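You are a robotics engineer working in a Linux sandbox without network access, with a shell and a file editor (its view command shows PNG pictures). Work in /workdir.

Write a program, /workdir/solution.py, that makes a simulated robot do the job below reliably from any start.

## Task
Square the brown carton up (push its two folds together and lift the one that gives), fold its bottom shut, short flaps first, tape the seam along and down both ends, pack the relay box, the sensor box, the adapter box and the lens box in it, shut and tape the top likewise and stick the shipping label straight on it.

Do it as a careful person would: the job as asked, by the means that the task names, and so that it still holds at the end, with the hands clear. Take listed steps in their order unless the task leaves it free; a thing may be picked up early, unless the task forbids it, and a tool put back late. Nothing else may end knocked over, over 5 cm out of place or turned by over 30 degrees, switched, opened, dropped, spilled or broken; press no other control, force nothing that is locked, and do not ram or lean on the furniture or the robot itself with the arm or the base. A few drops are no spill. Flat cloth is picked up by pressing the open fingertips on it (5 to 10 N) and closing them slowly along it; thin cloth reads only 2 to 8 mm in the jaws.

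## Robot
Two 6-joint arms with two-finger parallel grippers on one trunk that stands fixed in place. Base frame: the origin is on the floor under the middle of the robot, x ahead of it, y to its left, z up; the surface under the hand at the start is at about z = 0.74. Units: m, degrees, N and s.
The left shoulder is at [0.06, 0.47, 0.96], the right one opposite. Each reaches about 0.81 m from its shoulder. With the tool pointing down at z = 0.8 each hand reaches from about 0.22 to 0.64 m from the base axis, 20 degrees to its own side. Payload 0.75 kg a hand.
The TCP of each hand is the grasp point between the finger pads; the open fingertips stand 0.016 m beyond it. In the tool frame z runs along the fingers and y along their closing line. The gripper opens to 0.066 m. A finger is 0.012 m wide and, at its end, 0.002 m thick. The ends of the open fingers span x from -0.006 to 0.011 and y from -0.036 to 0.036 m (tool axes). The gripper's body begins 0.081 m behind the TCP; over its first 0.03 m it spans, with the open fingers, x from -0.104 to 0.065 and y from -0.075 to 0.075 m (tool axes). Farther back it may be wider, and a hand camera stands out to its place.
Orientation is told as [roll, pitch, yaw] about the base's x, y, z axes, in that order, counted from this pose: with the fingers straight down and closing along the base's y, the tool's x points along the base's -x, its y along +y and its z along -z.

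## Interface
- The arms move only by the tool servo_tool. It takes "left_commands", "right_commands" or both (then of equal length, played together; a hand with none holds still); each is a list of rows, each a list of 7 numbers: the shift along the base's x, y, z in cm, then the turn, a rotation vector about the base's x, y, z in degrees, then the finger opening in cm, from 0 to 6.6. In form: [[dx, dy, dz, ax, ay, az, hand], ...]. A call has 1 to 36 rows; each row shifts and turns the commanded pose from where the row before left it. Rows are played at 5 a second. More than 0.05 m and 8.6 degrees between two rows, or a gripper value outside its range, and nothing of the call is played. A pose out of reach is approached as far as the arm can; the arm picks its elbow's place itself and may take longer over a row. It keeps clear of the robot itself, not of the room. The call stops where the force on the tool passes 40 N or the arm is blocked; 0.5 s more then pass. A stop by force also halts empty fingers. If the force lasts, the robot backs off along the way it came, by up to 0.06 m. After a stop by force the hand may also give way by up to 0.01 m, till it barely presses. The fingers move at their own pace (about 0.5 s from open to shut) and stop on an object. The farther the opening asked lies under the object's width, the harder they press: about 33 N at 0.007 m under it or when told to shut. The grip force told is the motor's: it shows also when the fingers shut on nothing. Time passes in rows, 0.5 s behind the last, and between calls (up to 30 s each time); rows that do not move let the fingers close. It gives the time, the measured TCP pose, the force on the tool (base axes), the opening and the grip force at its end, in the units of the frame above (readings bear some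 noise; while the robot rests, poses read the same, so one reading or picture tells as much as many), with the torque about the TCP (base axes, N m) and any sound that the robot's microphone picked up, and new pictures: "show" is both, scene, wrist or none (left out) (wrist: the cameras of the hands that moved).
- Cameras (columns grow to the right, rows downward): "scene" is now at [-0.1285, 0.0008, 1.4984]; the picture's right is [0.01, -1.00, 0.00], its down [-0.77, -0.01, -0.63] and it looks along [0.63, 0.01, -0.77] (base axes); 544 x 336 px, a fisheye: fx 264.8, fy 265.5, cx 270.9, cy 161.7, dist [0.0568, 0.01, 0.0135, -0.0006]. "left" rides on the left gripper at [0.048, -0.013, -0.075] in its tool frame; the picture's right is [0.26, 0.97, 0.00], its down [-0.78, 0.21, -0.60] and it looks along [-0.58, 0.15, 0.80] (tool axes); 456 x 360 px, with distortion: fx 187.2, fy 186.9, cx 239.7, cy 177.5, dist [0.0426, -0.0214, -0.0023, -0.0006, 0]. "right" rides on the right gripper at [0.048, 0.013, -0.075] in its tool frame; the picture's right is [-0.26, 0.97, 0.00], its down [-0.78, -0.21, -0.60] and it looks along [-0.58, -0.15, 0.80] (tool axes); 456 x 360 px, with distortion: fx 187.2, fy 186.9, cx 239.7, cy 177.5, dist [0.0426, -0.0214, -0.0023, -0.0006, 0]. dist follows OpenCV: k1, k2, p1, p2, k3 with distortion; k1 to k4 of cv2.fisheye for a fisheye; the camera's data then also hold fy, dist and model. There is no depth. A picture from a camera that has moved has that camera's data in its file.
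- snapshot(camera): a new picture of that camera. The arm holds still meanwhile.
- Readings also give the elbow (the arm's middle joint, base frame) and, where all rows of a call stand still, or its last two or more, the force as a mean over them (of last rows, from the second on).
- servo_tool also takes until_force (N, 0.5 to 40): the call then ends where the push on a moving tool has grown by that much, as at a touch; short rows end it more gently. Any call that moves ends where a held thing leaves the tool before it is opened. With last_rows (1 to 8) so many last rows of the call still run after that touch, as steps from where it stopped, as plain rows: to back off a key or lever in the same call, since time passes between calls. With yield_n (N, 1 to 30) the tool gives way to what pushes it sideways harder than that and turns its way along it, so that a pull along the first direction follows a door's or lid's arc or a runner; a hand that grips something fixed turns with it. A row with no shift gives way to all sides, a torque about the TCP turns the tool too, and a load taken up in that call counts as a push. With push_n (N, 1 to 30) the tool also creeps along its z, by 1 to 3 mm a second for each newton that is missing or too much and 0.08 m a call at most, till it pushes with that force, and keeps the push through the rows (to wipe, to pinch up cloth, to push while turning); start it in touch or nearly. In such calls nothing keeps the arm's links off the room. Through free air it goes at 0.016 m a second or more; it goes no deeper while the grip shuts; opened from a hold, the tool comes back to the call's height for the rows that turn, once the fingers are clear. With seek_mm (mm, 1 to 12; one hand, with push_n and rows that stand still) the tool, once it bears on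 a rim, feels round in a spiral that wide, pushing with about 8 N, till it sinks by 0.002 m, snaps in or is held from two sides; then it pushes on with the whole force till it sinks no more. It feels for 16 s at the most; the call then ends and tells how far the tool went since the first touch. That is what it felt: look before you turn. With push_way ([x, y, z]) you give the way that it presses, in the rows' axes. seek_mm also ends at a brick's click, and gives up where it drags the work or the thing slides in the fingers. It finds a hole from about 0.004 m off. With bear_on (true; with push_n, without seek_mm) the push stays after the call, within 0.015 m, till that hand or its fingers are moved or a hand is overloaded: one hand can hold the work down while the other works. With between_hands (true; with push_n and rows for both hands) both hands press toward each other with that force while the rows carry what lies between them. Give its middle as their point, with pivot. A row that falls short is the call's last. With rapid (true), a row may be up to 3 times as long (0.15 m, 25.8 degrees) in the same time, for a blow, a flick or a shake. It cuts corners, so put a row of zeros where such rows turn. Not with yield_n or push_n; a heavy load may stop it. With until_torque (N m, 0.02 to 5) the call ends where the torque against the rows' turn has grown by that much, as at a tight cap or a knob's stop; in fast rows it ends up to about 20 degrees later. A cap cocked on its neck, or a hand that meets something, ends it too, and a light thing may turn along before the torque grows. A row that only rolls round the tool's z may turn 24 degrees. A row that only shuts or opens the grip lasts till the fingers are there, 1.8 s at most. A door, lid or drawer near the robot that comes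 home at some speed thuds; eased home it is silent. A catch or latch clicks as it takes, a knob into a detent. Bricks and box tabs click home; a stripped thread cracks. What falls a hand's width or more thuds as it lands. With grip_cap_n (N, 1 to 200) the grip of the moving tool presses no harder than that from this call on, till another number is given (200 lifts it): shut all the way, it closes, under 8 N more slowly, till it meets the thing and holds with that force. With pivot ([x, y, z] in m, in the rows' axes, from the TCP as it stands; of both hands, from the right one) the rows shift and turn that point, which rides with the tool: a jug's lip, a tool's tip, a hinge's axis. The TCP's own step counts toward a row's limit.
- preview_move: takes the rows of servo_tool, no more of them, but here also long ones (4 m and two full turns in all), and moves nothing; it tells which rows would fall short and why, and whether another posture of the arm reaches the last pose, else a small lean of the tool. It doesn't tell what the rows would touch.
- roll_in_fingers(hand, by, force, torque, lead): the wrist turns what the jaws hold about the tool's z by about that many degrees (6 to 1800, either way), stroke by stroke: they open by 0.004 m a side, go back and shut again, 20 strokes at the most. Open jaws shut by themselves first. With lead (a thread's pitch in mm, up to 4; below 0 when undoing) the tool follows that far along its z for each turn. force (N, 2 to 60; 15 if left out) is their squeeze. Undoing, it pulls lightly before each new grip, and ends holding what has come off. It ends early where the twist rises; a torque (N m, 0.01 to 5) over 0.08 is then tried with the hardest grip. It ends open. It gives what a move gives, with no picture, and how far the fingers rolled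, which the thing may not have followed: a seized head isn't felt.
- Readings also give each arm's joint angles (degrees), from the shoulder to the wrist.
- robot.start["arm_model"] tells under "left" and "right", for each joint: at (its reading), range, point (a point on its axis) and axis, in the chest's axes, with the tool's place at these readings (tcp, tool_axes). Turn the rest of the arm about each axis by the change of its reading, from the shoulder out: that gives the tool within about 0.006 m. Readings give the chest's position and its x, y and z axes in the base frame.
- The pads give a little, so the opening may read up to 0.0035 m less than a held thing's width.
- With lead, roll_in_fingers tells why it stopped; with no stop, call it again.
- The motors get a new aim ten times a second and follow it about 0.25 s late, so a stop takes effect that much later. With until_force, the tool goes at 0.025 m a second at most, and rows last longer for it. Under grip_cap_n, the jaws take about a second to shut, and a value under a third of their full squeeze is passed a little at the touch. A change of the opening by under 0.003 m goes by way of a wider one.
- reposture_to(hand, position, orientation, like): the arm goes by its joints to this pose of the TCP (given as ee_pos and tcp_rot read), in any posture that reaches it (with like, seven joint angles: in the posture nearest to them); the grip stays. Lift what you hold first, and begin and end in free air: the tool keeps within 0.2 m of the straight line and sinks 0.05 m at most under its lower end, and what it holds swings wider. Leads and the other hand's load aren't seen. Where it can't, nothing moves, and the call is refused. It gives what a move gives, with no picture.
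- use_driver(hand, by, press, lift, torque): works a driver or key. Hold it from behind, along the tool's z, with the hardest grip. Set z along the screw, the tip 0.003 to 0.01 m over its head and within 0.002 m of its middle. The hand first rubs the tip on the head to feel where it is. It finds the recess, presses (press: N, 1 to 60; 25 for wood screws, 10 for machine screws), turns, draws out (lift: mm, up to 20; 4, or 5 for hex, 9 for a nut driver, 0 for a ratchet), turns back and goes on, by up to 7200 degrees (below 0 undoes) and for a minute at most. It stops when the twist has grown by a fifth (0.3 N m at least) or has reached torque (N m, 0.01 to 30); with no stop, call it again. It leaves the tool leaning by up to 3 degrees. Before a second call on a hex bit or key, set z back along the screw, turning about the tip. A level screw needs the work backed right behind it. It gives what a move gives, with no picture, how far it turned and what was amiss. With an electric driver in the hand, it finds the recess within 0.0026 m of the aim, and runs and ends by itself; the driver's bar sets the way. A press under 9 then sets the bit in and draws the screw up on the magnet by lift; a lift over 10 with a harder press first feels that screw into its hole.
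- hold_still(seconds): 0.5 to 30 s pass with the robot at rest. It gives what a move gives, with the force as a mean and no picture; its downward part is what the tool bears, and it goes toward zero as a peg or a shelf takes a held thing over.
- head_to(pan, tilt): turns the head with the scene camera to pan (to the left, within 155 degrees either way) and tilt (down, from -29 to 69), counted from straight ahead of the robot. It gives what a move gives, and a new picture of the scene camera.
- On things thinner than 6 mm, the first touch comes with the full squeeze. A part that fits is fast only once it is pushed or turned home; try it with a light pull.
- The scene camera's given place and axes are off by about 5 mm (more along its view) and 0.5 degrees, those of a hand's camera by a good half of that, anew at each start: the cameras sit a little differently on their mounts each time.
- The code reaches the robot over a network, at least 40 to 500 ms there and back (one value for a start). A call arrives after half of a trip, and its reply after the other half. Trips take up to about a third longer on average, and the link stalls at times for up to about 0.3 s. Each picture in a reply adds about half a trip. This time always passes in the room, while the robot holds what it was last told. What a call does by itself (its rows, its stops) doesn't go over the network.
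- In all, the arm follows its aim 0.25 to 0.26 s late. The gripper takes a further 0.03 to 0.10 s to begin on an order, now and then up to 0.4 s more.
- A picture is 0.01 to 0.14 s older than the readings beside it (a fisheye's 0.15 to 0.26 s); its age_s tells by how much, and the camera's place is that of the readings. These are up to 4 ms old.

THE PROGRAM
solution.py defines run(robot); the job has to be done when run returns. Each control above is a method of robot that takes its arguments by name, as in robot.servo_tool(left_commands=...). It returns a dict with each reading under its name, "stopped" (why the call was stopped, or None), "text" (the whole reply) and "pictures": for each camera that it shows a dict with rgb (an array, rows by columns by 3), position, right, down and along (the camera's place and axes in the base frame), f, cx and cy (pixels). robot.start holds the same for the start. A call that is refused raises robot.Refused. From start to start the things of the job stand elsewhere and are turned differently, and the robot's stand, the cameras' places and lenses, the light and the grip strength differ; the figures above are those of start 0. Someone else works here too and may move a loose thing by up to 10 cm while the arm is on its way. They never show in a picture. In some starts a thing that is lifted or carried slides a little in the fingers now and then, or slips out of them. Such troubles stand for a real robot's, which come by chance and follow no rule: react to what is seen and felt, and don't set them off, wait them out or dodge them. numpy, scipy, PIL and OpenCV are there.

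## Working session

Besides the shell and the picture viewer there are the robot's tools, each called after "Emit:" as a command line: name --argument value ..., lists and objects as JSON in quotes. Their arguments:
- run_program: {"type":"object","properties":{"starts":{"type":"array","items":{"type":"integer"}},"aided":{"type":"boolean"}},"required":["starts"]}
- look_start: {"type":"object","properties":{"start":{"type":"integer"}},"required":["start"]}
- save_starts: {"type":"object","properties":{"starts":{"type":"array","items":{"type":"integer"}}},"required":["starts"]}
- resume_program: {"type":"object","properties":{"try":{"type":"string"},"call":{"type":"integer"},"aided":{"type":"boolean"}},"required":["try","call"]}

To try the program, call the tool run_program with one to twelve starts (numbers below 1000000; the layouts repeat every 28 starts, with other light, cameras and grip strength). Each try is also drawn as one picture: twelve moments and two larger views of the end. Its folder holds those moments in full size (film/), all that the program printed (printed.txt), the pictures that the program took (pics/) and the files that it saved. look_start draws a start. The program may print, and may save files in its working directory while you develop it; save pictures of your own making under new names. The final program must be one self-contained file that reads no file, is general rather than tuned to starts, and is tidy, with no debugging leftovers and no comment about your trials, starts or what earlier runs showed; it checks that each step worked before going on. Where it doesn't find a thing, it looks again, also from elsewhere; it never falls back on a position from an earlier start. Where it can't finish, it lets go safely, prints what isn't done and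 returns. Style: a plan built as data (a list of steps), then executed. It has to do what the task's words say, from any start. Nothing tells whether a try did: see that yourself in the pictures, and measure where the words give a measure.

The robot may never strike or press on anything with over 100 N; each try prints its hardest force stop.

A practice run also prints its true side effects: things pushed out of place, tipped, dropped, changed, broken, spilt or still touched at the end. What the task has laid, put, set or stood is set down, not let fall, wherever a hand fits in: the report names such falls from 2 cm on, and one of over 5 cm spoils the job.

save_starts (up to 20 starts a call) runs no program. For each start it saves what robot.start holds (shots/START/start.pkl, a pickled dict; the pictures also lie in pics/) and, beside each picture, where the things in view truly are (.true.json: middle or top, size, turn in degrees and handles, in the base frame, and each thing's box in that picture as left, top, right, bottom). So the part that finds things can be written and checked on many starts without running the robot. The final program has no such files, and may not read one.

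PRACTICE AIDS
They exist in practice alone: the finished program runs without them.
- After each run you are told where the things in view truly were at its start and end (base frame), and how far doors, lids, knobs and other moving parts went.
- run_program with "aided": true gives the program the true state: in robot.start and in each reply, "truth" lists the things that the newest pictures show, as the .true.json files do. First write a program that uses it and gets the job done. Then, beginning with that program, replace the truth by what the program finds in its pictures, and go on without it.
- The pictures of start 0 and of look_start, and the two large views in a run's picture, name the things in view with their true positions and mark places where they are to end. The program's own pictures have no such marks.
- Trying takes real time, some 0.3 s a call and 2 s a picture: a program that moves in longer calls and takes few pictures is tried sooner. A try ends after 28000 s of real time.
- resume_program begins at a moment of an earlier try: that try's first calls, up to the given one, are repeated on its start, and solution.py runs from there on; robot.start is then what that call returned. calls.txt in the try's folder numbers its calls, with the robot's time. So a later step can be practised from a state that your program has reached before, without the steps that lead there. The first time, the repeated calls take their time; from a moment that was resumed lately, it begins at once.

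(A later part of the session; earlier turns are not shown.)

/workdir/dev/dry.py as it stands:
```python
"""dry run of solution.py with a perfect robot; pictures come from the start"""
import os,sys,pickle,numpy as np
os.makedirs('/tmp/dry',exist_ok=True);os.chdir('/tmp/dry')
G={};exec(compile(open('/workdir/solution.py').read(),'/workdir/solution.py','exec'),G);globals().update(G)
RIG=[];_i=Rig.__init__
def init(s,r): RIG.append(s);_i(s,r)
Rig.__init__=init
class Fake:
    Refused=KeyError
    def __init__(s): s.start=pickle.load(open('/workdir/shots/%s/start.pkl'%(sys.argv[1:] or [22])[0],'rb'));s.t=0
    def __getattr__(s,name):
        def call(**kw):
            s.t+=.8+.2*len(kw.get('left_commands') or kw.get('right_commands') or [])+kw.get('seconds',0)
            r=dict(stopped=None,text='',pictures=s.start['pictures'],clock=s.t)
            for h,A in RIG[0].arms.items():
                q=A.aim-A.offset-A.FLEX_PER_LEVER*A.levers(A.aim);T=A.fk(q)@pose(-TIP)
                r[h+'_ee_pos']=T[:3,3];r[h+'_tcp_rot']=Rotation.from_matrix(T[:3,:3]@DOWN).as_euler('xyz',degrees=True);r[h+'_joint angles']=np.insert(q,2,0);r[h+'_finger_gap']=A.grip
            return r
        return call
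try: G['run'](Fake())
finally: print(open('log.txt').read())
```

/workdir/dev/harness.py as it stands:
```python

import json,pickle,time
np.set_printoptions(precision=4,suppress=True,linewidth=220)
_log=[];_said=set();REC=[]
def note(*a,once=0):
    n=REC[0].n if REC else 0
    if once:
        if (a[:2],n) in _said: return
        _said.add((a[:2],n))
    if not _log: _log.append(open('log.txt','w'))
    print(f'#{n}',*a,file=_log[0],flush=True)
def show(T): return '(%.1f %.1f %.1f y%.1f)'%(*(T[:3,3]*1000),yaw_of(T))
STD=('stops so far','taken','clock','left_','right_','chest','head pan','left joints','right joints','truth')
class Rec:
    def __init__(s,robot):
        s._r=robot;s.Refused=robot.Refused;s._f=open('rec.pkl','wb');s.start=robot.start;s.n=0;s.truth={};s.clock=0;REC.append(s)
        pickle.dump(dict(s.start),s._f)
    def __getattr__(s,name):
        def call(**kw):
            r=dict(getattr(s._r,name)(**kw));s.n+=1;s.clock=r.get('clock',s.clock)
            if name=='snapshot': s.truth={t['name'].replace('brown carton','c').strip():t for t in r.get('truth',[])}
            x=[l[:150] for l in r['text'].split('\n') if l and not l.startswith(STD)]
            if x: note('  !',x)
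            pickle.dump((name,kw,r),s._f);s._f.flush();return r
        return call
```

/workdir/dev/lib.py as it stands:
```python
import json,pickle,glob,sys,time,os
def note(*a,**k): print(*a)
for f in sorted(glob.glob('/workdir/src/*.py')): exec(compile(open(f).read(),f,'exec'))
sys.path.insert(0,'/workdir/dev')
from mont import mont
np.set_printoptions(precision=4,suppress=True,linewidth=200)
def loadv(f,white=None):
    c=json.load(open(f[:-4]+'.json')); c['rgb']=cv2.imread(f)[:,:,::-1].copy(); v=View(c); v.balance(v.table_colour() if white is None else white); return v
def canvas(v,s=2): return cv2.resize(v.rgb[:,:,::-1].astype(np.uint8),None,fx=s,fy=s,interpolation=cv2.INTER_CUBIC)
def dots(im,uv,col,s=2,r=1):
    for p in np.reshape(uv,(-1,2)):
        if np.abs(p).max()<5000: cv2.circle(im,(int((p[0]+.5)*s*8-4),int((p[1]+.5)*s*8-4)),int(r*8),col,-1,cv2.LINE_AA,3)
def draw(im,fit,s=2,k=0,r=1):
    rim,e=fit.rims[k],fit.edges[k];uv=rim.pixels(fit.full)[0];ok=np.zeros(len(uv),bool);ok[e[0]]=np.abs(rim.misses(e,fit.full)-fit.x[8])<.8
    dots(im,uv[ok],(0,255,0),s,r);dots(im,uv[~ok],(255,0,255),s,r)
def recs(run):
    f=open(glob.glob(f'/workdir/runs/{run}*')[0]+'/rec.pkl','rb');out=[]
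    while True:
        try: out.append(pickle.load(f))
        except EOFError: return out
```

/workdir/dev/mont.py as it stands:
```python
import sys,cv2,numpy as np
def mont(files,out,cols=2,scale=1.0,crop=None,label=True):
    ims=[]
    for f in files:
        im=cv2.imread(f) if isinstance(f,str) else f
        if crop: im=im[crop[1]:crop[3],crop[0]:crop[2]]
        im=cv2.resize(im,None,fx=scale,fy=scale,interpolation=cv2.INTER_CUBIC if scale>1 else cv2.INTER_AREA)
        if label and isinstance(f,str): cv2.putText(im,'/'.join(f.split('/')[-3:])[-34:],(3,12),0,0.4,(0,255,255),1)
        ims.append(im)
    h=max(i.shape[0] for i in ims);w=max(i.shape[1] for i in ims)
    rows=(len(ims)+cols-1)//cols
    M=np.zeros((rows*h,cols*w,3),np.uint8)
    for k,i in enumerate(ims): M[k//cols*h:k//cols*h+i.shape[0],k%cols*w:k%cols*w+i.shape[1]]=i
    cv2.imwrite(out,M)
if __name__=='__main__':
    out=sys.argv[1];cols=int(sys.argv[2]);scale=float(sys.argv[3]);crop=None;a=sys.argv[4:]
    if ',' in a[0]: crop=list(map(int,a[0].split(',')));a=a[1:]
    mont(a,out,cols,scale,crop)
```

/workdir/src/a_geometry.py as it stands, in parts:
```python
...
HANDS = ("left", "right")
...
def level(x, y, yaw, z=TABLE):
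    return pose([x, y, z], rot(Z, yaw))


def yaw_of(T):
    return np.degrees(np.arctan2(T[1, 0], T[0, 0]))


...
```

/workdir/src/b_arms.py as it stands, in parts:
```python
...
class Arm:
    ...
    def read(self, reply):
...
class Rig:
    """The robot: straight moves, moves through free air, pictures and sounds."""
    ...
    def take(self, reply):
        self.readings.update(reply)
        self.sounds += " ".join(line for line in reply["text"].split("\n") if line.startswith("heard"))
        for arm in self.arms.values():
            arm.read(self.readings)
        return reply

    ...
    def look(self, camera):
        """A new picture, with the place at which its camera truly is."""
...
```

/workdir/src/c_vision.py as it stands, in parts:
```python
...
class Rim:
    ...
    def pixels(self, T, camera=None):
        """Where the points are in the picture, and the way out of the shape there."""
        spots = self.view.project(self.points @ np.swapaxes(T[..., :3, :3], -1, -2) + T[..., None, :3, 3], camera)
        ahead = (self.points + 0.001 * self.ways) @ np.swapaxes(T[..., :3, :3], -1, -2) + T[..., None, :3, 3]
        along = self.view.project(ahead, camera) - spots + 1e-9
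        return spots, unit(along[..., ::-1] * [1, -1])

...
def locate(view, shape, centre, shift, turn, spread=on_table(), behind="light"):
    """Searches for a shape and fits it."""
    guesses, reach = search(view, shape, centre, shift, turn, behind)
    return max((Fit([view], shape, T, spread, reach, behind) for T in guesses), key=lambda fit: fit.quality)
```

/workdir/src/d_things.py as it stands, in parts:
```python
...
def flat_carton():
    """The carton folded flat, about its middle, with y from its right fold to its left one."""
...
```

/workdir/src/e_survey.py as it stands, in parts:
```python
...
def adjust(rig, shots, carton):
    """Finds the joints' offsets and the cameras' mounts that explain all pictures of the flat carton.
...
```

Emit:
run_program --starts '[0,1,4,5,6,9,12,22]' --aided true

```text
start 0: the program ran to its end; ended at 82 s after 37 calls; force stops 0; side effects: none; picture: runs/041_start0/film.png
truly, at the start (base frame, m): brown carton middle [0.381, 0.029, 0.742], turned -77.0 degrees; relay box middle [0.463, 0.218, 0.755], turned 30.0 degrees; brown carton inside top [0.338, 0.019, 0.818], turned -77.0 degrees; sensor box middle [0.338, 0.2, 0.756], turned 4.0 degrees; adapter box middle [0.638, 0.064, 0.757], turned -84.0 degrees; lens box middle [0.594, 0.232, 0.762], turned -28.0 degrees; shipping label middle [0.624, -0.143, 0.815], turned -77.0 degrees; brown carton back bottom flap middle [0.327, -0.137, 0.751], turned to 0.0 degrees (shut 90.0, open 0.0); brown carton back wall middle [0.414, -0.118, 0.751], turned to 178.0 degrees (shut 90.0, open 0.0); brown carton front bottom flap middle [0.294, 0.009, 0.742], turned to 0.0 degrees (shut 90.0, open 0.0); brown carton left bottom flap middle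 [0.292, 0.04, 0.748], turned to 0.0 degrees (shut 90.0, open 0.0); brown carton back top flap middle [0.5, -0.098, 0.751], turned to 0.0 degrees (shut 90.0, open 0.0); brown carton left wall middle [0.375, 0.058, 0.748], turned to 2.0 degrees (shut 90.0, open 0.0); brown carton front top flap middle [0.468, 0.048, 0.742], turned to 0.0 degrees (shut 90.0, open 0.0); red tape gun middle [0.429, -0.308, 0.769], turned 6.0 degrees; brown carton left top flap middle [0.458, 0.076, 0.748], turned to 0.0 degrees (shut 90.0, open 0.0)
truly, at the end (base frame, m): brown carton middle [0.381, 0.029, 0.742], turned -77.0 degrees; relay box middle [0.463, 0.218, 0.755], turned 30.0 degrees; brown carton inside top [0.338, 0.019, 0.818], turned -77.0 degrees; sensor box middle [0.338, 0.2, 0.756], turned 4.0 degrees; adapter box middle [0.638, 0.064, 0.757], turned -84.0 degrees; lens box middle [0.594, 0.232, 0.762], turned -28.0 degrees; shipping label middle [0.624, -0.143, 0.815], turned -77.0 degrees; red tape gun middle [0.429, -0.308, 0.769], turned 6.0 degrees; brown carton right bottom flap middle [0.337, -0.166, 0.744], turned to -0.0 degrees (shut 90.0, open 0.0); brown carton back bottom flap middle [0.327, -0.137, 0.751], turned to 0.0 degrees (shut 90.0, open 0.0); brown carton right wall middle [0.42, -0.147, 0.744], turned to 2.0 degrees (shut 90.0, open 0.0); brown carton left wall middle [0.375, 0.058, 0.748], turned to 2.0 degrees (shut 90.0, open 0.0); brown carton left bottom flap middle [0.292, 0.04, 0.748], turned to 0.0 degrees (shut 90.0, open 0.0); power adapter middle [0.59, -0.428, 0.756], turned -93.0 degrees; cartridge fuse middle [0.527, -0.568, 0.762], turned -90.0 degrees; brown carton back wall middle [0.414, -0.118, 0.751], turned to 178.0 degrees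 (shut 90.0, open 0.0)
truly, parts that move: brown carton back bottom flap turns from 90 (shut) to 0 (open) degrees: 0 at the start, 0 to 0 on the way, 0 at the end; brown carton back wall turns from 90 (shut) to 0 (open) degrees: 178 at the start, 178 to 178 on the way, 178 at the end; brown carton front bottom flap turns from 90 (shut) to 0 (open) degrees: 0 at the start, 0 to 0 on the way, 0 at the end; brown carton left bottom flap turns from 90 (shut) to 0 (open) degrees: 0 at the start, 0 to 0 on the way, 0 at the end; brown carton back top flap turns from 90 (shut) to 0 (open) degrees: 0 at the start, 0 to 0 on the way, 0 at the end; brown carton left wall turns from 90 (shut) to 0 (open) degrees: 2 at the start, 2 to 2 on the way, 2 at the end; brown carton front top flap turns from 90 (shut) to 0 (open) degrees: 0 at the start, 0 to 0 on the way, 0 at the end; brown carton left top flap turns from 90 (shut) to 0 (open) degrees: 0 at the start, 0 to 0 on the way, 0 at the end

start 1: the program ran to its end; ended at 80 s after 36 calls; force stops 0; side effects: none; picture: runs/041_start1/film.png
truly, at the start (base frame, m): brown carton middle [0.417, 0.009, 0.742], turned -88.0 degrees; relay box middle [0.459, 0.214, 0.755], turned 2.0 degrees; brown carton inside top [0.373, 0.007, 0.818], turned -88.0 degrees; sensor box middle [0.342, 0.193, 0.756], turned -12.0 degrees; adapter box middle [0.65, 0.117, 0.757], turned -81.0 degrees; lens box middle [0.608, 0.206, 0.762], turned -7.0 degrees; shipping label middle [0.631, -0.11, 0.815], turned -80.0 degrees; brown carton back bottom flap middle [0.333, -0.144, 0.751], turned to 0.0 degrees (shut 90.0, open 0.0); brown carton back wall middle [0.422, -0.141, 0.751], turned to 178.0 degrees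 (shut 90.0, open 0.0); brown carton front bottom flap middle [0.328, 0.006, 0.742], turned to 0.0 degrees (shut 90.0, open 0.0); brown carton left bottom flap middle [0.331, 0.036, 0.748], turned to 0.0 degrees (shut 90.0, open 0.0); brown carton left wall middle [0.416, 0.039, 0.748], turned to 2.0 degrees (shut 90.0, open 0.0); brown carton back top flap middle [0.511, -0.138, 0.751], turned to 0.0 degrees (shut 90.0, open 0.0); brown carton front top flap middle [0.506, 0.012, 0.742], turned to 0.0 degrees (shut 90.0, open 0.0); brown carton left top flap middle [0.501, 0.042, 0.748], turned to 0.0 degrees (shut 90.0, open 0.0); red tape gun middle [0.416, -0.311, 0.769], turned 4.0 degrees
truly, at the end (base frame, m): relay box middle [0.459, 0.214, 0.755], turned 2.0 degrees; brown carton inside top [0.373, 0.007, 0.818], turned -88.0 degrees; sensor box middle [0.342, 0.193, 0.756], turned -12.0 degrees; adapter box middle [0.65, 0.117, 0.757], turned -81.0 degrees; lens box middle [0.608, 0.206, 0.762], turned -7.0 degrees; shipping label middle [0.631, -0.11, 0.815], turned -80.0 degrees; red tape gun middle [0.416, -0.311, 0.769], turned 4.0 degrees; brown carton right bottom flap middle [0.338, -0.174, 0.744], turned to -0.0 degrees (shut 90.0, open 0.0); brown carton back bottom flap middle [0.333, -0.144, 0.751], turned to 0.0 degrees (shut 90.0, open 0.0); brown carton back wall middle [0.422, -0.141, 0.751], turned to 178.0 degrees (shut 90.0, open 0.0); brown carton left bottom flap middle [0.331, 0.036, 0.748], turned to 0.0 degrees (shut 90.0, open 0.0); power adapter middle [0.59, -0.428, 0.756], turned -93.0 degrees; brown carton left wall middle [0.416, 0.039, 0.748], turned to 2.0 degrees (shut 90.0, open 0.0); power adapter middle [0.586, -0.5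, 0.756], turned -94.0 degrees; brown carton front bottom flap middle [0.328, 0.006, 0.742], turned to 0.0 degrees (shut 90.0, open 0.0); brown carton back top flap middle [0.511, -0.138, 0.751], turned to 0.0 degrees (shut 90.0, open 0.0)
truly, parts that move: brown carton back bottom flap turns from 90 (shut) to 0 (open) degrees: 0 at the start, 0 to 0 on the way, 0 at the end; brown carton back wall turns from 90 (shut) to 0 (open) degrees: 178 at the start, 178 to 178 on the way, 178 at the end; brown carton front bottom flap turns from 90 (shut) to 0 (open) degrees: 0 at the start, 0 to 0 on the way, 0 at the end; brown carton left bottom flap turns from 90 (shut) to 0 (open) degrees: 0 at the start, 0 to 0 on the way, 0 at the end; brown carton left wall turns from 90 (shut) to 0 (open) degrees: 2 at the start, 2 to 2 on the way, 2 at the end; brown carton back top flap turns from 90 (shut) to 0 (open) degrees: 0 at the start, 0 to 0 on the way, 0 at the end; brown carton front top flap turns from 90 (shut) to 0 (open) degrees: 0 at the start, 0 to 0 on the way, 0 at the end; brown carton left top flap turns from 90 (shut) to 0 (open) degrees: 0 at the start, 0 to 0 on the way, 0 at the end

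start 4: the program ran to its end; ended at 83 s after 36 calls; force stops 0; side effects: none; picture: runs/041_start4/film.png
truly, at the start (base frame, m): brown carton middle [0.345, 0.023, 0.742], turned -81.0 degrees; relay box middle [0.482, 0.182, 0.755], turned 3.0 degrees; brown carton inside top [0.301, 0.016, 0.818], turned -81.0 degrees; sensor box middle [0.356, 0.232, 0.756], turned 0.0 degrees; adapter box middle [0.606, 0.094, 0.757], turned -72.0 degrees; lens box middle [0.643, 0.211, 0.762], turned 10.0 degrees; shipping label middle [0.659, -0.119, 0.815], turned -70.0 degrees; brown carton back wall middle [0.368, -0.125, 0.751], turned to 178.0 degrees (shut 90.0, open 0.0); brown carton back bottom flap middle [0.28, -0.139, 0.751], turned to 0.0 degrees (shut 90.0, open 0.0); brown carton left wall middle [0.341, 0.053, 0.748], turned to 2.0 degrees (shut 90.0, open 0.0); brown carton back top flap middle [0.456, -0.112, 0.751], turned to 0.0 degrees (shut 90.0, open 0.0); brown carton front bottom flap middle [0.257, 0.009, 0.742], turned to 0.0 degrees (shut 90.0, open 0.0); brown carton left bottom flap middle [0.257, 0.04, 0.748], turned to 0.0 degrees (shut 90.0, open 0.0); brown carton left top flap middle [0.425, 0.066, 0.748], turned to 0.0 degrees (shut 90.0, open 0.0); brown carton front top flap middle [0.433, 0.036, 0.742], turned to 0.0 degrees (shut 90.0, open 0.0); red tape gun middle [0.451, -0.302, 0.769], turned 9.0 degrees
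truly, at the end (base frame, m): brown carton middle [0.345, 0.023, 0.742], turned -81.0 degrees; relay box middle [0.482, 0.182, 0.755], turned 3.0 degrees; brown carton inside top [0.301, 0.016, 0.818], turned -81.0 degrees; sensor box middle [0.356, 0.232, 0.756], turned 0.0 degrees; adapter box middle [0.606, 0.094, 0.757], turned -72.0 degrees; lens box middle [0.643, 0.211, 0.762], turned 10.0 degrees; shipping label middle [0.659, -0.119, 0.815], turned -70.0 degrees; red tape gun middle [0.451, -0.302, 0.769], turned 9.0 degrees; brown carton right bottom flap middle [0.289, -0.168, 0.744], turned to -0.0 degrees (shut 90.0, open 0.0); brown carton back bottom flap middle [0.28, -0.139, 0.751], turned to 0.0 degrees (shut 90.0, open 0.0); brown carton right wall middle [0.373, -0.155, 0.744], turned to 2.0 degrees (shut 90.0, open 0.0); brown carton left wall middle [0.341, 0.053, 0.748], turned to 2.0 degrees (shut 90.0, open 0.0); brown carton back wall middle [0.368, -0.125, 0.751], turned to 178.0 degrees (shut 90.0, open 0.0); brown carton left bottom flap middle [0.257, 0.04, 0.748], turned to 0.0 degrees (shut 90.0, open 0.0); cartridge fuse middle [0.527, -0.568, 0.762], turned -90.0 degrees; brown carton left top flap middle [0.425, 0.066, 0.748], turned to 0.0 degrees (shut 90.0, open 0.0)
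truly, parts that move: brown carton back wall turns from 90 (shut) to 0 (open) degrees: 178 at the start, 178 to 178 on the way, 178 at the end; brown carton back bottom flap turns from 90 (shut) to 0 (open) degrees: 0 at the start, 0 to 0 on the way, 0 at the end; brown carton left wall turns from 90 (shut) to 0 (open) degrees: 2 at the start, 2 to 2 on the way, 2 at the end; brown carton back top flap turns from 90 (shut) to 0 (open) degrees: 0 at the start, 0 to 0 on the way, 0 at the end; brown carton front bottom flap turns from 90 (shut) to 0 (open) degrees: 0 at the start, 0 to 0 on the way, 0 at the end; brown carton left bottom flap turns from 90 (shut) to 0 (open) degrees: 0 at the start, 0 to 0 on the way, 0 at the end; brown carton left top flap turns from 90 (shut) to 0 (open) degrees: 0 at the start, 0 to 0 on the way, 0 at the end; brown carton front top flap turns from 90 (shut) to 0 (open) degrees: 0 at the start, 0 to 0 on the way, 0 at the end

start 5: the program ran to its end; ended at 81 s after 36 calls; force stops 0; side effects: none; picture: runs/041_start5/film.png
truly, at the start (base frame, m): brown carton middle [0.402, 0.022, 0.742], turned -109.0 degrees; relay box middle [0.474, 0.197, 0.755], turned -1.0 degrees; brown carton inside top [0.36, 0.036, 0.818], turned -109.0 degrees; sensor box middle [0.35, 0.23, 0.756], turned 15.0 degrees; adapter box middle [0.632, 0.107, 0.757], turned -60.0 degrees; lens box middle [0.623, 0.21, 0.762], turned 23.0 degrees; shipping label middle [0.672, -0.107, 0.815], turned -105.0 degrees; brown carton back bottom flap middle [0.269, -0.091, 0.751], turned to 0.0 degrees (shut 90.0, open 0.0); brown carton back wall middle [0.353, -0.12, 0.751], turned to 178.0 degrees (shut 90.0, open 0.0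); brown carton back top flap middle [0.437, -0.149, 0.751], turned to 0.0 degrees (shut 90.0, open 0.0); brown carton front bottom flap middle [0.318, 0.051, 0.742], turned to 0.0 degrees (shut 90.0, open 0.0); brown carton left bottom flap middle [0.332, 0.078, 0.748], turned to 0.0 degrees (shut 90.0, open 0.0); brown carton left wall middle [0.412, 0.05, 0.748], turned to 2.0 degrees (shut 90.0, open 0.0); brown carton front top flap middle [0.486, -0.008, 0.742], turned to 0.0 degrees (shut 90.0, open 0.0); brown carton left top flap middle [0.492, 0.022, 0.748], turned to 0.0 degrees (shut 90.0, open 0.0); red tape gun middle [0.464, -0.293, 0.769], turned 2.0 degrees
truly, at the end (base frame, m): relay box middle [0.474, 0.197, 0.755], turned -1.0 degrees; brown carton inside top [0.36, 0.036, 0.818], turned -109.0 degrees; sensor box middle [0.35, 0.23, 0.756], turned 15.0 degrees; adapter box middle [0.632, 0.107, 0.757], turned -60.0 degrees; lens box middle [0.623, 0.21, 0.762], turned 23.0 degrees; shipping label middle [0.672, -0.107, 0.815], turned -105.0 degrees; red tape gun middle [0.464, -0.293, 0.769], turned 2.0 degrees; brown carton left bottom flap middle [0.332, 0.078, 0.748], turned to 0.0 degrees (shut 90.0, open 0.0); brown carton right wall middle [0.343, -0.149, 0.744], turned to 2.0 degrees (shut 90.0, open 0.0); brown carton right top flap middle [0.423, -0.176, 0.744], turned to -0.0 degrees (shut 90.0, open 0.0); brown carton front bottom flap middle [0.318, 0.051, 0.742], turned to 0.0 degrees (shut 90.0, open 0.0); brown carton back wall middle [0.353, -0.12, 0.751], turned to 178.0 degrees (shut 90.0, open 0.0); brown carton back top flap middle [0.437, -0.149, 0.751], turned to 0.0 degrees (shut 90.0, open 0.0); brown carton right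 bottom flap middle [0.263, -0.121, 0.744], turned to -0.0 degrees (shut 90.0, open 0.0); brown carton left wall middle [0.412, 0.05, 0.748], turned to 2.0 degrees (shut 90.0, open 0.0); power adapter middle [0.59, -0.428, 0.756], turned -93.0 degrees
truly, parts that move: brown carton back bottom flap turns from 90 (shut) to 0 (open) degrees: 0 at the start, 0 to 0 on the way, 0 at the end; brown carton back wall turns from 90 (shut) to 0 (open) degrees: 178 at the start, 178 to 178 on the way, 178 at the end; brown carton back top flap turns from 90 (shut) to 0 (open) degrees: 0 at the start, 0 to 0 on the way, 0 at the end; brown carton front bottom flap turns from 90 (shut) to 0 (open) degrees: 0 at the start, 0 to 0 on the way, 0 at the end; brown carton left bottom flap turns from 90 (shut) to 0 (open) degrees: 0 at the start, 0 to 0 on the way, 0 at the end; brown carton left wall turns from 90 (shut) to 0 (open) degrees: 2 at the start, 2 to 2 on the way, 2 at the end; brown carton front top flap turns from 90 (shut) to 0 (open) degrees: 0 at the start, 0 to 0 on the way, 0 at the end; brown carton left top flap turns from 90 (shut) to 0 (open) degrees: 0 at the start, 0 to 0 on the way, 0 at the end

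start 6: the program ran to its end; ended at 80 s after 36 calls; force stops 0; side effects: none; picture: runs/041_start6/film.png
truly, at the start (base frame, m): brown carton middle [0.405, 0.027, 0.742], turned -103.0 degrees; relay box middle [0.461, 0.19, 0.755], turned 6.0 degrees; brown carton inside top [0.362, 0.037, 0.818], turned -103.0 degrees; sensor box middle [0.334, 0.202, 0.756], turned -26.0 degrees; adapter box middle [0.654, 0.118, 0.757], turned -85.0 degrees; lens box middle [0.567, 0.222, 0.762], turned 6.0 degrees; shipping label middle [0.609, -0.105, 0.815], turned -76.0 degrees; brown carton back wall middle [0.371, -0.119, 0.751], turned to 178.0 degrees (shut 90.0, open 0.0); brown carton back bottom flap middle [0.285, -0.099, 0.751], turned to 0.0 degrees (shut 90.0, open 0.0); brown carton back top flap middle [0.458, -0.139, 0.751], turned to 0.0 degrees (shut 90.0, open 0.0); brown carton front bottom flap middle [0.318, 0.047, 0.742], turned to 0.0 degrees (shut 90.0, open 0.0); brown carton left wall middle [0.412, 0.056, 0.748], turned to 2.0 degrees (shut 90.0, open 0.0); brown carton left bottom flap middle [0.329, 0.075, 0.748], turned to 0.0 degrees (shut 90.0, open 0.0); brown carton front top flap middle [0.492, 0.007, 0.742], turned to 0.0 degrees (shut 90.0, open 0.0); brown carton left top flap middle [0.495, 0.037, 0.748], turned to 0.0 degrees (shut 90.0, open 0.0); red tape gun middle [0.475, -0.295, 0.769], turned 1.0 degrees
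truly, at the end (base frame, m): relay box middle [0.461, 0.19, 0.755], turned 6.0 degrees; brown carton inside top [0.362, 0.037, 0.818], turned -103.0 degrees; sensor box middle [0.334, 0.202, 0.756], turned -26.0 degrees; adapter box middle [0.654, 0.118, 0.757], turned -85.0 degrees; lens box middle [0.567, 0.222, 0.762], turned 6.0 degrees; shipping label middle [0.609, -0.105, 0.815], turned -76.0 degrees; red tape gun middle [0.475, -0.295, 0.769], turned 1.0 degrees; brown carton left bottom flap middle [0.329, 0.075, 0.748], turned to 0.0 degrees (shut 90.0, open 0.0); brown carton right wall middle [0.364, -0.149, 0.744], turned to 2.0 degrees (shut 90.0, open 0.0); brown carton right bottom flap middle [0.282, -0.129, 0.744], turned to -0.0 degrees (shut 90.0, open 0.0); brown carton right top flap middle [0.447, -0.168, 0.744], turned to -0.0 degrees (shut 90.0, open 0.0); brown carton back wall middle [0.371, -0.119, 0.751], turned to 178.0 degrees (shut 90.0, open 0.0); brown carton front bottom flap middle [0.318, 0.047, 0.742], turned to 0.0 degrees (shut 90.0, open 0.0); power adapter middle [0.59, -0.428, 0.756], turned -93.0 degrees; cartridge fuse middle [0.527, -0.568, 0.762], turned -90.0 degrees; brown carton left wall middle [0.412, 0.056, 0.748], turned to 2.0 degrees (shut 90.0, open 0.0)
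truly, parts that move: brown carton back wall turns from 90 (shut) to 0 (open) degrees: 178 at the start, 178 to 178 on the way, 178 at the end; brown carton back bottom flap turns from 90 (shut) to 0 (open) degrees: 0 at the start, 0 to 0 on the way, 0 at the end; brown carton back top flap turns from 90 (shut) to 0 (open) degrees: 0 at the start, 0 to 0 on the way, 0 at the end; brown carton front bottom flap turns from 90 (shut) to 0 (open) degrees: 0 at the start, 0 to 0 on the way, 0 at the end; brown carton left wall turns from 90 (shut) to 0 (open) degrees: 2 at the start, 2 to 2 on the way, 2 at the end; brown carton left bottom flap turns from 90 (shut) to 0 (open) degrees: 0 at the start, 0 to 0 on the way, 0 at the end; brown carton front top flap turns from 90 (shut) to 0 (open) degrees: 0 at the start, 0 to 0 on the way, 0 at the end; brown carton left top flap turns from 90 (shut) to 0 (open) degrees: 0 at the start, 0 to 0 on the way, 0 at the end

start 9: the program ran to its end; ended at 83 s after 36 calls; force stops 0; side effects: none; picture: runs/041_start9/film.png
truly, at the start (base frame, m): brown carton middle [0.377, 0.022, 0.742], turned -77.0 degrees; relay box middle [0.49, 0.222, 0.755], turned 8.0 degrees; brown carton inside top [0.333, 0.011, 0.818], turned -77.0 degrees; sensor box middle [0.309, 0.203, 0.756], turned 8.0 degrees; adapter box middle [0.557, 0.122, 0.757], turned -63.0 degrees; lens box middle [0.652, 0.203, 0.762], turned 20.0 degrees; shipping label middle [0.619, -0.11, 0.815], turned -69.0 degrees; brown carton back bottom flap middle [0.325, -0.145, 0.751], turned to 0.0 degrees (shut 90.0, open 0.0); brown carton back wall middle [0.412, -0.124, 0.751], turned to 178.0 degrees (shut 90.0, open 0.0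); brown carton front bottom flap middle [0.29, 0.001, 0.742], turned to 0.0 degrees (shut 90.0, open 0.0); brown carton left bottom flap middle [0.287, 0.031, 0.748], turned to 0.0 degrees (shut 90.0, open 0.0); brown carton left wall middle [0.37, 0.051, 0.748], turned to 2.0 degrees (shut 90.0, open 0.0); brown carton back top flap middle [0.498, -0.103, 0.751], turned to 0.0 degrees (shut 90.0, open 0.0); brown carton left top flap middle [0.452, 0.071, 0.748], turned to 0.0 degrees (shut 90.0, open 0.0); brown carton front top flap middle [0.463, 0.043, 0.742], turned to 0.0 degrees (shut 90.0, open 0.0); red tape gun middle [0.501, -0.289, 0.769], turned 4.0 degrees
truly, at the end (base frame, m): brown carton middle [0.377, 0.022, 0.742], turned -77.0 degrees; relay box middle [0.49, 0.222, 0.755], turned 8.0 degrees; brown carton inside top [0.333, 0.011, 0.818], turned -77.0 degrees; sensor box middle [0.309, 0.203, 0.756], turned 8.0 degrees; adapter box middle [0.557, 0.122, 0.757], turned -63.0 degrees; lens box middle [0.652, 0.203, 0.762], turned 20.0 degrees; shipping label middle [0.619, -0.11, 0.815], turned -69.0 degrees; red tape gun middle [0.501, -0.289, 0.769], turned 4.0 degrees; brown carton right bottom flap middle [0.336, -0.173, 0.744], turned to -0.0 degrees (shut 90.0, open 0.0); brown carton back bottom flap middle [0.325, -0.145, 0.751], turned to 0.0 degrees (shut 90.0, open 0.0); brown carton left wall middle [0.37, 0.051, 0.748], turned to 2.0 degrees (shut 90.0, open 0.0); brown carton left bottom flap middle [0.287, 0.031, 0.748], turned to 0.0 degrees (shut 90.0, open 0.0); power adapter middle [0.59, -0.428, 0.756], turned -93.0 degrees; cartridge fuse middle [0.527, -0.568, 0.762], turned -90.0 degrees; brown carton left top flap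 middle [0.452, 0.071, 0.748], turned to 0.0 degrees (shut 90.0, open 0.0); brown carton back wall middle [0.412, -0.124, 0.751], turned to 178.0 degrees (shut 90.0, open 0.0)
truly, parts that move: brown carton back bottom flap turns from 90 (shut) to 0 (open) degrees: 0 at the start, 0 to 0 on the way, 0 at the end; brown carton back wall turns from 90 (shut) to 0 (open) degrees: 178 at the start, 178 to 178 on the way, 178 at the end; brown carton front bottom flap turns from 90 (shut) to 0 (open) degrees: 0 at the start, 0 to 0 on the way, 0 at the end; brown carton left bottom flap turns from 90 (shut) to 0 (open) degrees: 0 at the start, 0 to 0 on the way, 0 at the end; brown carton left wall turns from 90 (shut) to 0 (open) degrees: 2 at the start, 2 to 2 on the way, 2 at the end; brown carton back top flap turns from 90 (shut) to 0 (open) degrees: 0 at the start, 0 to 0 on the way, 0 at the end; brown carton left top flap turns from 90 (shut) to 0 (open) degrees: 0 at the start, 0 to 0 on the way, 0 at the end; brown carton front top flap turns from 90 (shut) to 0 (open) degrees: 0 at the start, 0 to 0 on the way, 0 at the end

start 12: the program crashed; ended at 7 s after 4 calls; force stops 0; side effects: none; picture: runs/041_start12/film.png
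truly, at the start (base frame, m): brown carton middle [0.385, -0.096, 0.742], turned -55.0 degrees; relay box middle [0.464, 0.136, 0.755], turned -4.0 degrees; brown carton inside top [0.348, -0.122, 0.819], turned -55.0 degrees; sensor box middle [0.312, 0.078, 0.756], turned -1.0 degrees; adapter box middle [0.636, -0.066, 0.757], turned -63.0 degrees; lens box middle [0.568, 0.128, 0.762], turned 20.0 degrees; shipping label middle [0.654, -0.202, 0.815], turned -83.0 degrees; brown carton back bottom flap middle [0.398, -0.27, 0.751], turned to 0.0 degrees (shut 90.0, open 0.0); brown carton front bottom flap middle [0.312, -0.147, 0.742], turned to 0.0 degrees (shut 90.0, open 0.0); brown carton back wall middle [0.471, -0.219, 0.751], turned to 178.0 degrees (shut 90.0, open 0.0); brown carton left bottom flap middle [0.298, -0.12, 0.748], turned to 0.0 degrees (shut 90.0, open 0.0); brown carton left wall middle [0.368, -0.072, 0.748], turned to 2.0 degrees (shut 90.0, open 0.0); brown carton back top flap middle [0.544, -0.169, 0.751], turned to 0.0 degrees (shut 90.0, open 0.0); brown carton front top flap middle [0.458, -0.046, 0.742], turned to 0.0 degrees (shut 90.0, open 0.0); brown carton left top flap middle [0.438, -0.023, 0.748], turned to 0.0 degrees (shut 90.0, open 0.0); red tape gun middle [0.496, -0.387, 0.769], turned 4.0 degrees
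truly, at the end (base frame, m): brown carton middle [0.385, -0.096, 0.742], turned -55.0 degrees; relay box middle [0.464, 0.136, 0.755], turned -4.0 degrees; brown carton inside top [0.348, -0.122, 0.819], turned -55.0 degrees; sensor box middle [0.312, 0.078, 0.756], turned -1.0 degrees; adapter box middle [0.636, -0.066, 0.757], turned -63.0 degrees; lens box middle [0.568, 0.128, 0.762], turned 20.0 degrees; shipping label middle [0.654, -0.202, 0.815], turned -83.0 degrees; brown carton back bottom flap middle [0.398, -0.27, 0.751], turned to 0.0 degrees (shut 90.0, open 0.0); red tape gun middle [0.496, -0.387, 0.769], turned 4.0 degrees; brown carton back wall middle [0.471, -0.219, 0.751], turned to 178.0 degrees (shut 90.0, open 0.0); brown carton front bottom flap middle [0.312, -0.147, 0.742], turned to 0.0 degrees (shut 90.0, open 0.0); brown carton left bottom flap middle [0.298, -0.12, 0.748], turned to 0.0 degrees (shut 90.0, open 0.0); power adapter middle [0.59, -0.528, 0.756], turned -93.0 degrees; brown carton left wall middle [0.368, -0.072, 0.748], turned to 2.0 degrees (shut 90.0, open 0.0); brown carton back top flap middle [0.544, -0.169, 0.751], turned to 0.0 degrees (shut 90.0, open 0.0)
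truly, parts that move: brown carton back bottom flap turns from 90 (shut) to 0 (open) degrees: 0 at the start, 0 to 0 on the way, 0 at the end; brown carton front bottom flap turns from 90 (shut) to 0 (open) degrees: 0 at the start, 0 to 0 on the way, 0 at the end; brown carton back wall turns from 90 (shut) to 0 (open) degrees: 178 at the start, 178 to 178 on the way, 178 at the end; brown carton left bottom flap turns from 90 (shut) to 0 (open) degrees: 0 at the start, 0 to 0 on the way, 0 at the end; brown carton left wall turns from 90 (shut) to 0 (open) degrees: 2 at the start, 2 to 2 on the way, 2 at the end; brown carton back top flap turns from 90 (shut) to 0 (open) degrees: 0 at the start, 0 to 0 on the way, 0 at the end; brown carton front top flap turns from 90 (shut) to 0 (open) degrees: 0 at the start, 0 to 0 on the way, 0 at the end; brown carton left top flap turns from 90 (shut) to 0 (open) degrees: 0 at the start, 0 to 0 on the way, 0 at the end
Traceback (most recent call last):
  File "solution.py", line 767, in run
    t=time.time();rig=Rig(Rec(robot));calibrate(rig);note(REC[0].truth.get('c'),REC[0].clock,time.time()-t,time.strftime('%X'))
                                      ~~~~~~~~~^^^^^
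  File "solution.py", line 733, in calibrate
    rig.travel(hand, eye_pose(hand, carton[:3, 3] + eye, carton[:3, 3], roll), grip=0)
    ~~~~~~~~~~^^^^^^^^^^^^^^^^^^^^^^^^^^^^^^^^^^^^^^^^^^^^^^^^^^^^^^^^^^^^^^^^^^^^^^^^
  File "solution.py", line 383, in travel
    raise Trouble(f"the {hand} hand cannot reach where it has to go")
<run_path>.Trouble: the left hand cannot reach where it has to go

start 22: the program ran to its end; ended at 79 s after 36 calls; force stops 0; side effects: none; picture: runs/041_start22/film.png
truly, at the start (base frame, m): brown carton middle [0.41, 0.03, 0.742], turned -90.0 degrees; relay box middle [0.47, 0.22, 0.755], turned 3.0 degrees; brown carton inside top [0.365, 0.03, 0.818], turned -90.0 degrees; sensor box middle [0.335, 0.22, 0.756], turned -2.0 degrees; adapter box middle [0.605, 0.08, 0.757], turned -86.0 degrees; lens box middle [0.595, 0.21, 0.762], turned -5.0 degrees; shipping label middle [0.635, -0.115, 0.815], turned -90.0 degrees; brown carton back bottom flap middle [0.321, -0.12, 0.751], turned to 0.0 degrees (shut 90.0, open 0.0); brown carton back wall middle [0.41, -0.12, 0.751], turned to 178.0 degrees (shut 90.0, open 0.0); brown carton front bottom flap middle [0.321, 0.03, 0.742], turned to 0.0 degrees (shut 90.0, open 0.0); brown carton left bottom flap middle [0.325, 0.06, 0.748], turned to 0.0 degrees (shut 90.0, open 0.0); brown carton back top flap middle [0.499, -0.12, 0.751], turned to 0.0 degrees (shut 90.0, open 0.0); brown carton left wall middle [0.41, 0.06, 0.748], turned to 2.0 degrees (shut 90.0, open 0.0); brown carton front top flap middle [0.499, 0.03, 0.742], turned to 0.0 degrees (shut 90.0, open 0.0); brown carton left top flap middle [0.495, 0.06, 0.748], turned to 0.0 degrees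 (shut 90.0, open 0.0); red tape gun middle [0.459, -0.313, 0.769], turned 5.0 degrees
truly, at the end (base frame, m): relay box middle [0.47, 0.22, 0.755], turned 3.0 degrees; brown carton inside top [0.365, 0.03, 0.818], turned -90.0 degrees; sensor box middle [0.335, 0.22, 0.756], turned -2.0 degrees; adapter box middle [0.605, 0.08, 0.757], turned -86.0 degrees; lens box middle [0.595, 0.21, 0.762], turned -5.0 degrees; shipping label middle [0.635, -0.115, 0.815], turned -90.0 degrees; red tape gun middle [0.459, -0.313, 0.769], turned 5.0 degrees; brown carton right bottom flap middle [0.325, -0.15, 0.744], turned to -0.0 degrees (shut 90.0, open 0.0); brown carton left bottom flap middle [0.325, 0.06, 0.748], turned to 0.0 degrees (shut 90.0, open 0.0); brown carton back bottom flap middle [0.321, -0.12, 0.751], turned to 0.0 degrees (shut 90.0, open 0.0); brown carton right wall middle [0.41, -0.15, 0.744], turned to 2.0 degrees (shut 90.0, open 0.0); brown carton left wall middle [0.41, 0.06, 0.748], turned to 2.0 degrees (shut 90.0, open 0.0); cartridge fuse middle [0.527, -0.568, 0.762], turned -90.0 degrees; power adapter middle [0.59, -0.428, 0.756], turned -93.0 degrees; brown carton front bottom flap middle [0.321, 0.03, 0.742], turned to 0.0 degrees (shut 90.0, open 0.0); brown carton back wall middle [0.41, -0.12, 0.751], turned to 178.0 degrees (shut 90.0, open 0.0)
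truly, parts that move: brown carton back bottom flap turns from 90 (shut) to 0 (open) degrees: 0 at the start, 0 to 0 on the way, 0 at the end; brown carton back wall turns from 90 (shut) to 0 (open) degrees: 178 at the start, 178 to 178 on the way, 178 at the end; brown carton front bottom flap turns from 90 (shut) to 0 (open) degrees: 0 at the start, 0 to 0 on the way, 0 at the end; brown carton left bottom flap turns from 90 (shut) to 0 (open) degrees: 0 at the start, 0 to 0 on the way, 0 at the end; brown carton back top flap turns from 90 (shut) to 0 (open) degrees: 0 at the start, 0 to 0 on the way, 0 at the end; brown carton left wall turns from 90 (shut) to 0 (open) degrees: 2 at the start, 2 to 2 on the way, 2 at the end; brown carton front top flap turns from 90 (shut) to 0 (open) degrees: 0 at the start, 0 to 0 on the way, 0 at the end; brown carton left top flap turns from 90 (shut) to 0 (open) degrees: 0 at the start, 0 to 0 on the way, 0 at the end
```

```bash
cd /workdir; for d in $(ls -d runs/04[1-9]*); do echo $d; cut -c1-420 $d/log.txt; done
```

```text
runs/041_start0
#10 resync left [0.008 0.441] [22. 50. 67. 54. 91. -9.] [22. 49. 67. 54. 91. -8.]
#37 adjust [-1.08 -0.5   0.05  2.88 -0.48 -0.78 -0.83 -0.25  0.44  1.8  -1.13  1.61] [ 0.1  2.   0.9  0.2 -0.   0.  -1.1  3.7 -5.1 -0.1  0.1  0.1 -0.5 -2.7 -0.4  0.   0.1  0.1] [ 0.16 -0.    0.08] {'left': np.float64(0.86), 'right': np.float64(0.84), 'scene': np.float64(0.98)} (400.6 -46.3 740.0 y12.6)
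#37 {'name': 'brown carton', 'centre': [0.381, 0.029, 0.742], 'size': [0.21, 0.101, 0.004], 'yaw': -77.0, 'tilt': 0, 'foot_top_z': [0.74, 0.743]} 82.1 108.84787106513977 15:10:12
runs/041_start1
#36 adjust [-0.88 -0.45  0.07  1.36  0.5  -0.3  -1.15 -0.18  0.28  3.17 -0.98 -2.25] [ 1.3 -1.1 -1.9  0.5  0.   0.   0.3 -0.3  0.2 -0.2 -0.1 -0.2 -0.7  1.9 -1.6 -0.5 -0.  -0. ] [ 0.21  0.06 -0.02] {'left': np.float64(0.88), 'right': np.float64(0.8), 'scene': np.float64(0.98)} (420.6 -68.8 740.0 y2.5)
#36 None 80.4 103.20745611190796 15:10:42
runs/041_start12
#4 IK travel left 0.0282 [  78.   69.    3.  -32.   81. -174.]
runs/041_start22
#36 adjust [ 0.06 -0.4   0.02  0.12  0.24  0.33  0.35  0.15 -0.11 -1.67  0.48 -1.9 ] [ 2.1  0.5  3.7 -0.2 -0.  -0.  -0.1  2.9  1.3 -0.1  0.2  0.1  1.  -1.6 -2.1  0.   0.2  0.3] [ 0.15  0.18 -0.05] {'left': np.float64(0.83), 'right': np.float64(0.84), 'scene': np.float64(0.99)} (408.4 -46.6 740.0 y-0.0)
#36 None 79.2 106.93715810775757 15:10:09
runs/041_start4
#36 adjust [ 0.16 -0.56  0.17  0.57 -0.28  0.87  1.08  0.14 -0.19 -3.11  0.33  0.85] [ 0.7  0.2 -3.7  0.1 -0.  -0.1  0.1  3.3  3.7  0.3  0.2  0.1  2.9  0.4 -2.7 -0.1  0.5  0.1] [ 0.02  0.05 -0.12] {'left': np.float64(0.82), 'right': np.float64(0.82), 'scene': np.float64(0.87)} (354.5 -53.2 740.0 y8.8)
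#36 {'name': 'brown carton', 'centre': [0.345, 0.023, 0.742], 'size': [0.21, 0.101, 0.004], 'yaw': -81.0, 'tilt': 0, 'foot_top_z': [0.74, 0.743]} 83.2 107.25988698005676 15:10:47
runs/041_start5
#36 adjust [-0.05 -0.35  0.36  0.46  0.45  6.12 -0.96 -0.81  0.48  1.9   1.86  2.24] [ 2.2 -2.2  1.1  0.4  0.2 -0.  -1.1 -2.6  3.8 -0.2  0.   0.1  0.8 -0.5  2.8 -0.1  0.1  0.1] [0.13 0.2  0.2 ] {'left': np.float64(0.89), 'right': np.float64(0.8), 'scene': np.float64(0.98)} (373.5 -49.5 740.0 y-18.7)
#36 None 80.8 102.99023962020874 15:10:42
runs/041_start6
#36 adjust [ 0.28 -0.63 -0.2   1.82 -1.45  1.6  -0.93 -0.38 -0.08  0.29  2.05  2.33] [ 0.4  3.2 -0.7  0.1 -0.  -0.1  0.7  0.7  0.4  0.2  0.1  0.1  5.8  1.6 -2.9 -0.4  1.   0. ] [ 0.22  0.11 -0.09] {'left': np.float64(0.79), 'right': np.float64(0.84), 'scene': np.float64(0.92)} (388.4 -51.5 740.0 y-13.2)
#36 None 79.9 106.9770576953888 15:10:10
runs/041_start9
#36 adjust [-0.33 -0.64  0.58  0.4  -0.52 -2.67 -0.53  0.23 -0.36  0.92  0.34  6.86] [ 0.9 -2.  -2.9  0.2 -0.1 -0.  -0.2 -0.1 -0.8  0.3 -0.   0.2  0.4 -0.3 -0.3 -0.1  0.1  0.3] [ 0.02  0.05 -0.01] {'left': np.float64(0.92), 'right': np.float64(0.79), 'scene': np.float64(0.99)} (395.0 -53.5 740.0 y13.4)
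#36 {'name': 'brown carton', 'centre': [0.377, 0.022, 0.742], 'size': [0.21, 0.101, 0.004], 'yaw': -77.0, 'tilt': 0, 'foot_top_z': [0.74, 0.743]} 82.9 107.26884317398071 15:10:47
```

```bash
cd /workdir
cat >> dev/lib.py <<'E'
def show(T): return '(%.1f %.1f %.1f y%.1f)'%(*(T[:3,3]*1000),yaw_of(T))
class Player:
    """a rig that only reads what a run recorded"""
    Refused=KeyError
    def __init__(s,run): s.R=recs(run);s.start=s.R[0];s.k=0
    def snapshot(s,camera): return s.R[s.k][2]
def shots_of(run,upto=None):
    P=Player(run);rig=Rig(P);out=[]
    for k in range(1,upto or len(P.R)):
        P.k=k;n,kw,r=P.R[k]
        if n=='snapshot':
            c=kw['camera'];v=rig.look(c);out.append((c,rig.arms[c].q if c in HANDS else None,v))
        else: rig.take(r)
    return rig,out,P
E
cat > dev/t3.py <<'E'
exec(open('/workdir/dev/lib.py').read())
rig,S,P=shots_of('041_start6');c=locate(S[0][2],flat_carton(),level(.4,-.05,0),.16,45).T
adjust(rig,S[:-1],c);shots,rims,edges,M,cams,C,x=adjust.last;ims=[]
for s,rim,e,m,cam in zip(shots,rims,edges,M,cams):
    im=canvas(s[2],1);uv=rim.pixels(C,cam)[0];dots(im,uv[~e[0]],(255,0,255),1,1);u=uv[e[0]];dots(im,u[abs(m)<1],(0,255,0),1,1);dots(im,u[m>=1],(0,0,255),1,1.5);dots(im,u[m<=-1],(255,0,0),1,1.5);ims.append(im[:,:456])
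mont(ims[1:13],'view/a.png',4,1)
E
python3 dev/t3.py
```

```text
adjust [ 0.28 -0.63 -0.2   1.82 -1.45  1.6  -0.93 -0.38 -0.08  0.29  2.05  2.33] [ 0.4  3.2 -0.7  0.1 -0.  -0.1  0.7  0.7  0.4  0.2  0.1  0.1  5.8  1.6 -2.9 -0.4  1.   0. ] [ 0.22  0.11 -0.09] {'left': np.float64(0.79), 'right': np.float64(0.84), 'scene': np.float64(0.92)} (388.4 -51.5 740.0 y-13.2)
```

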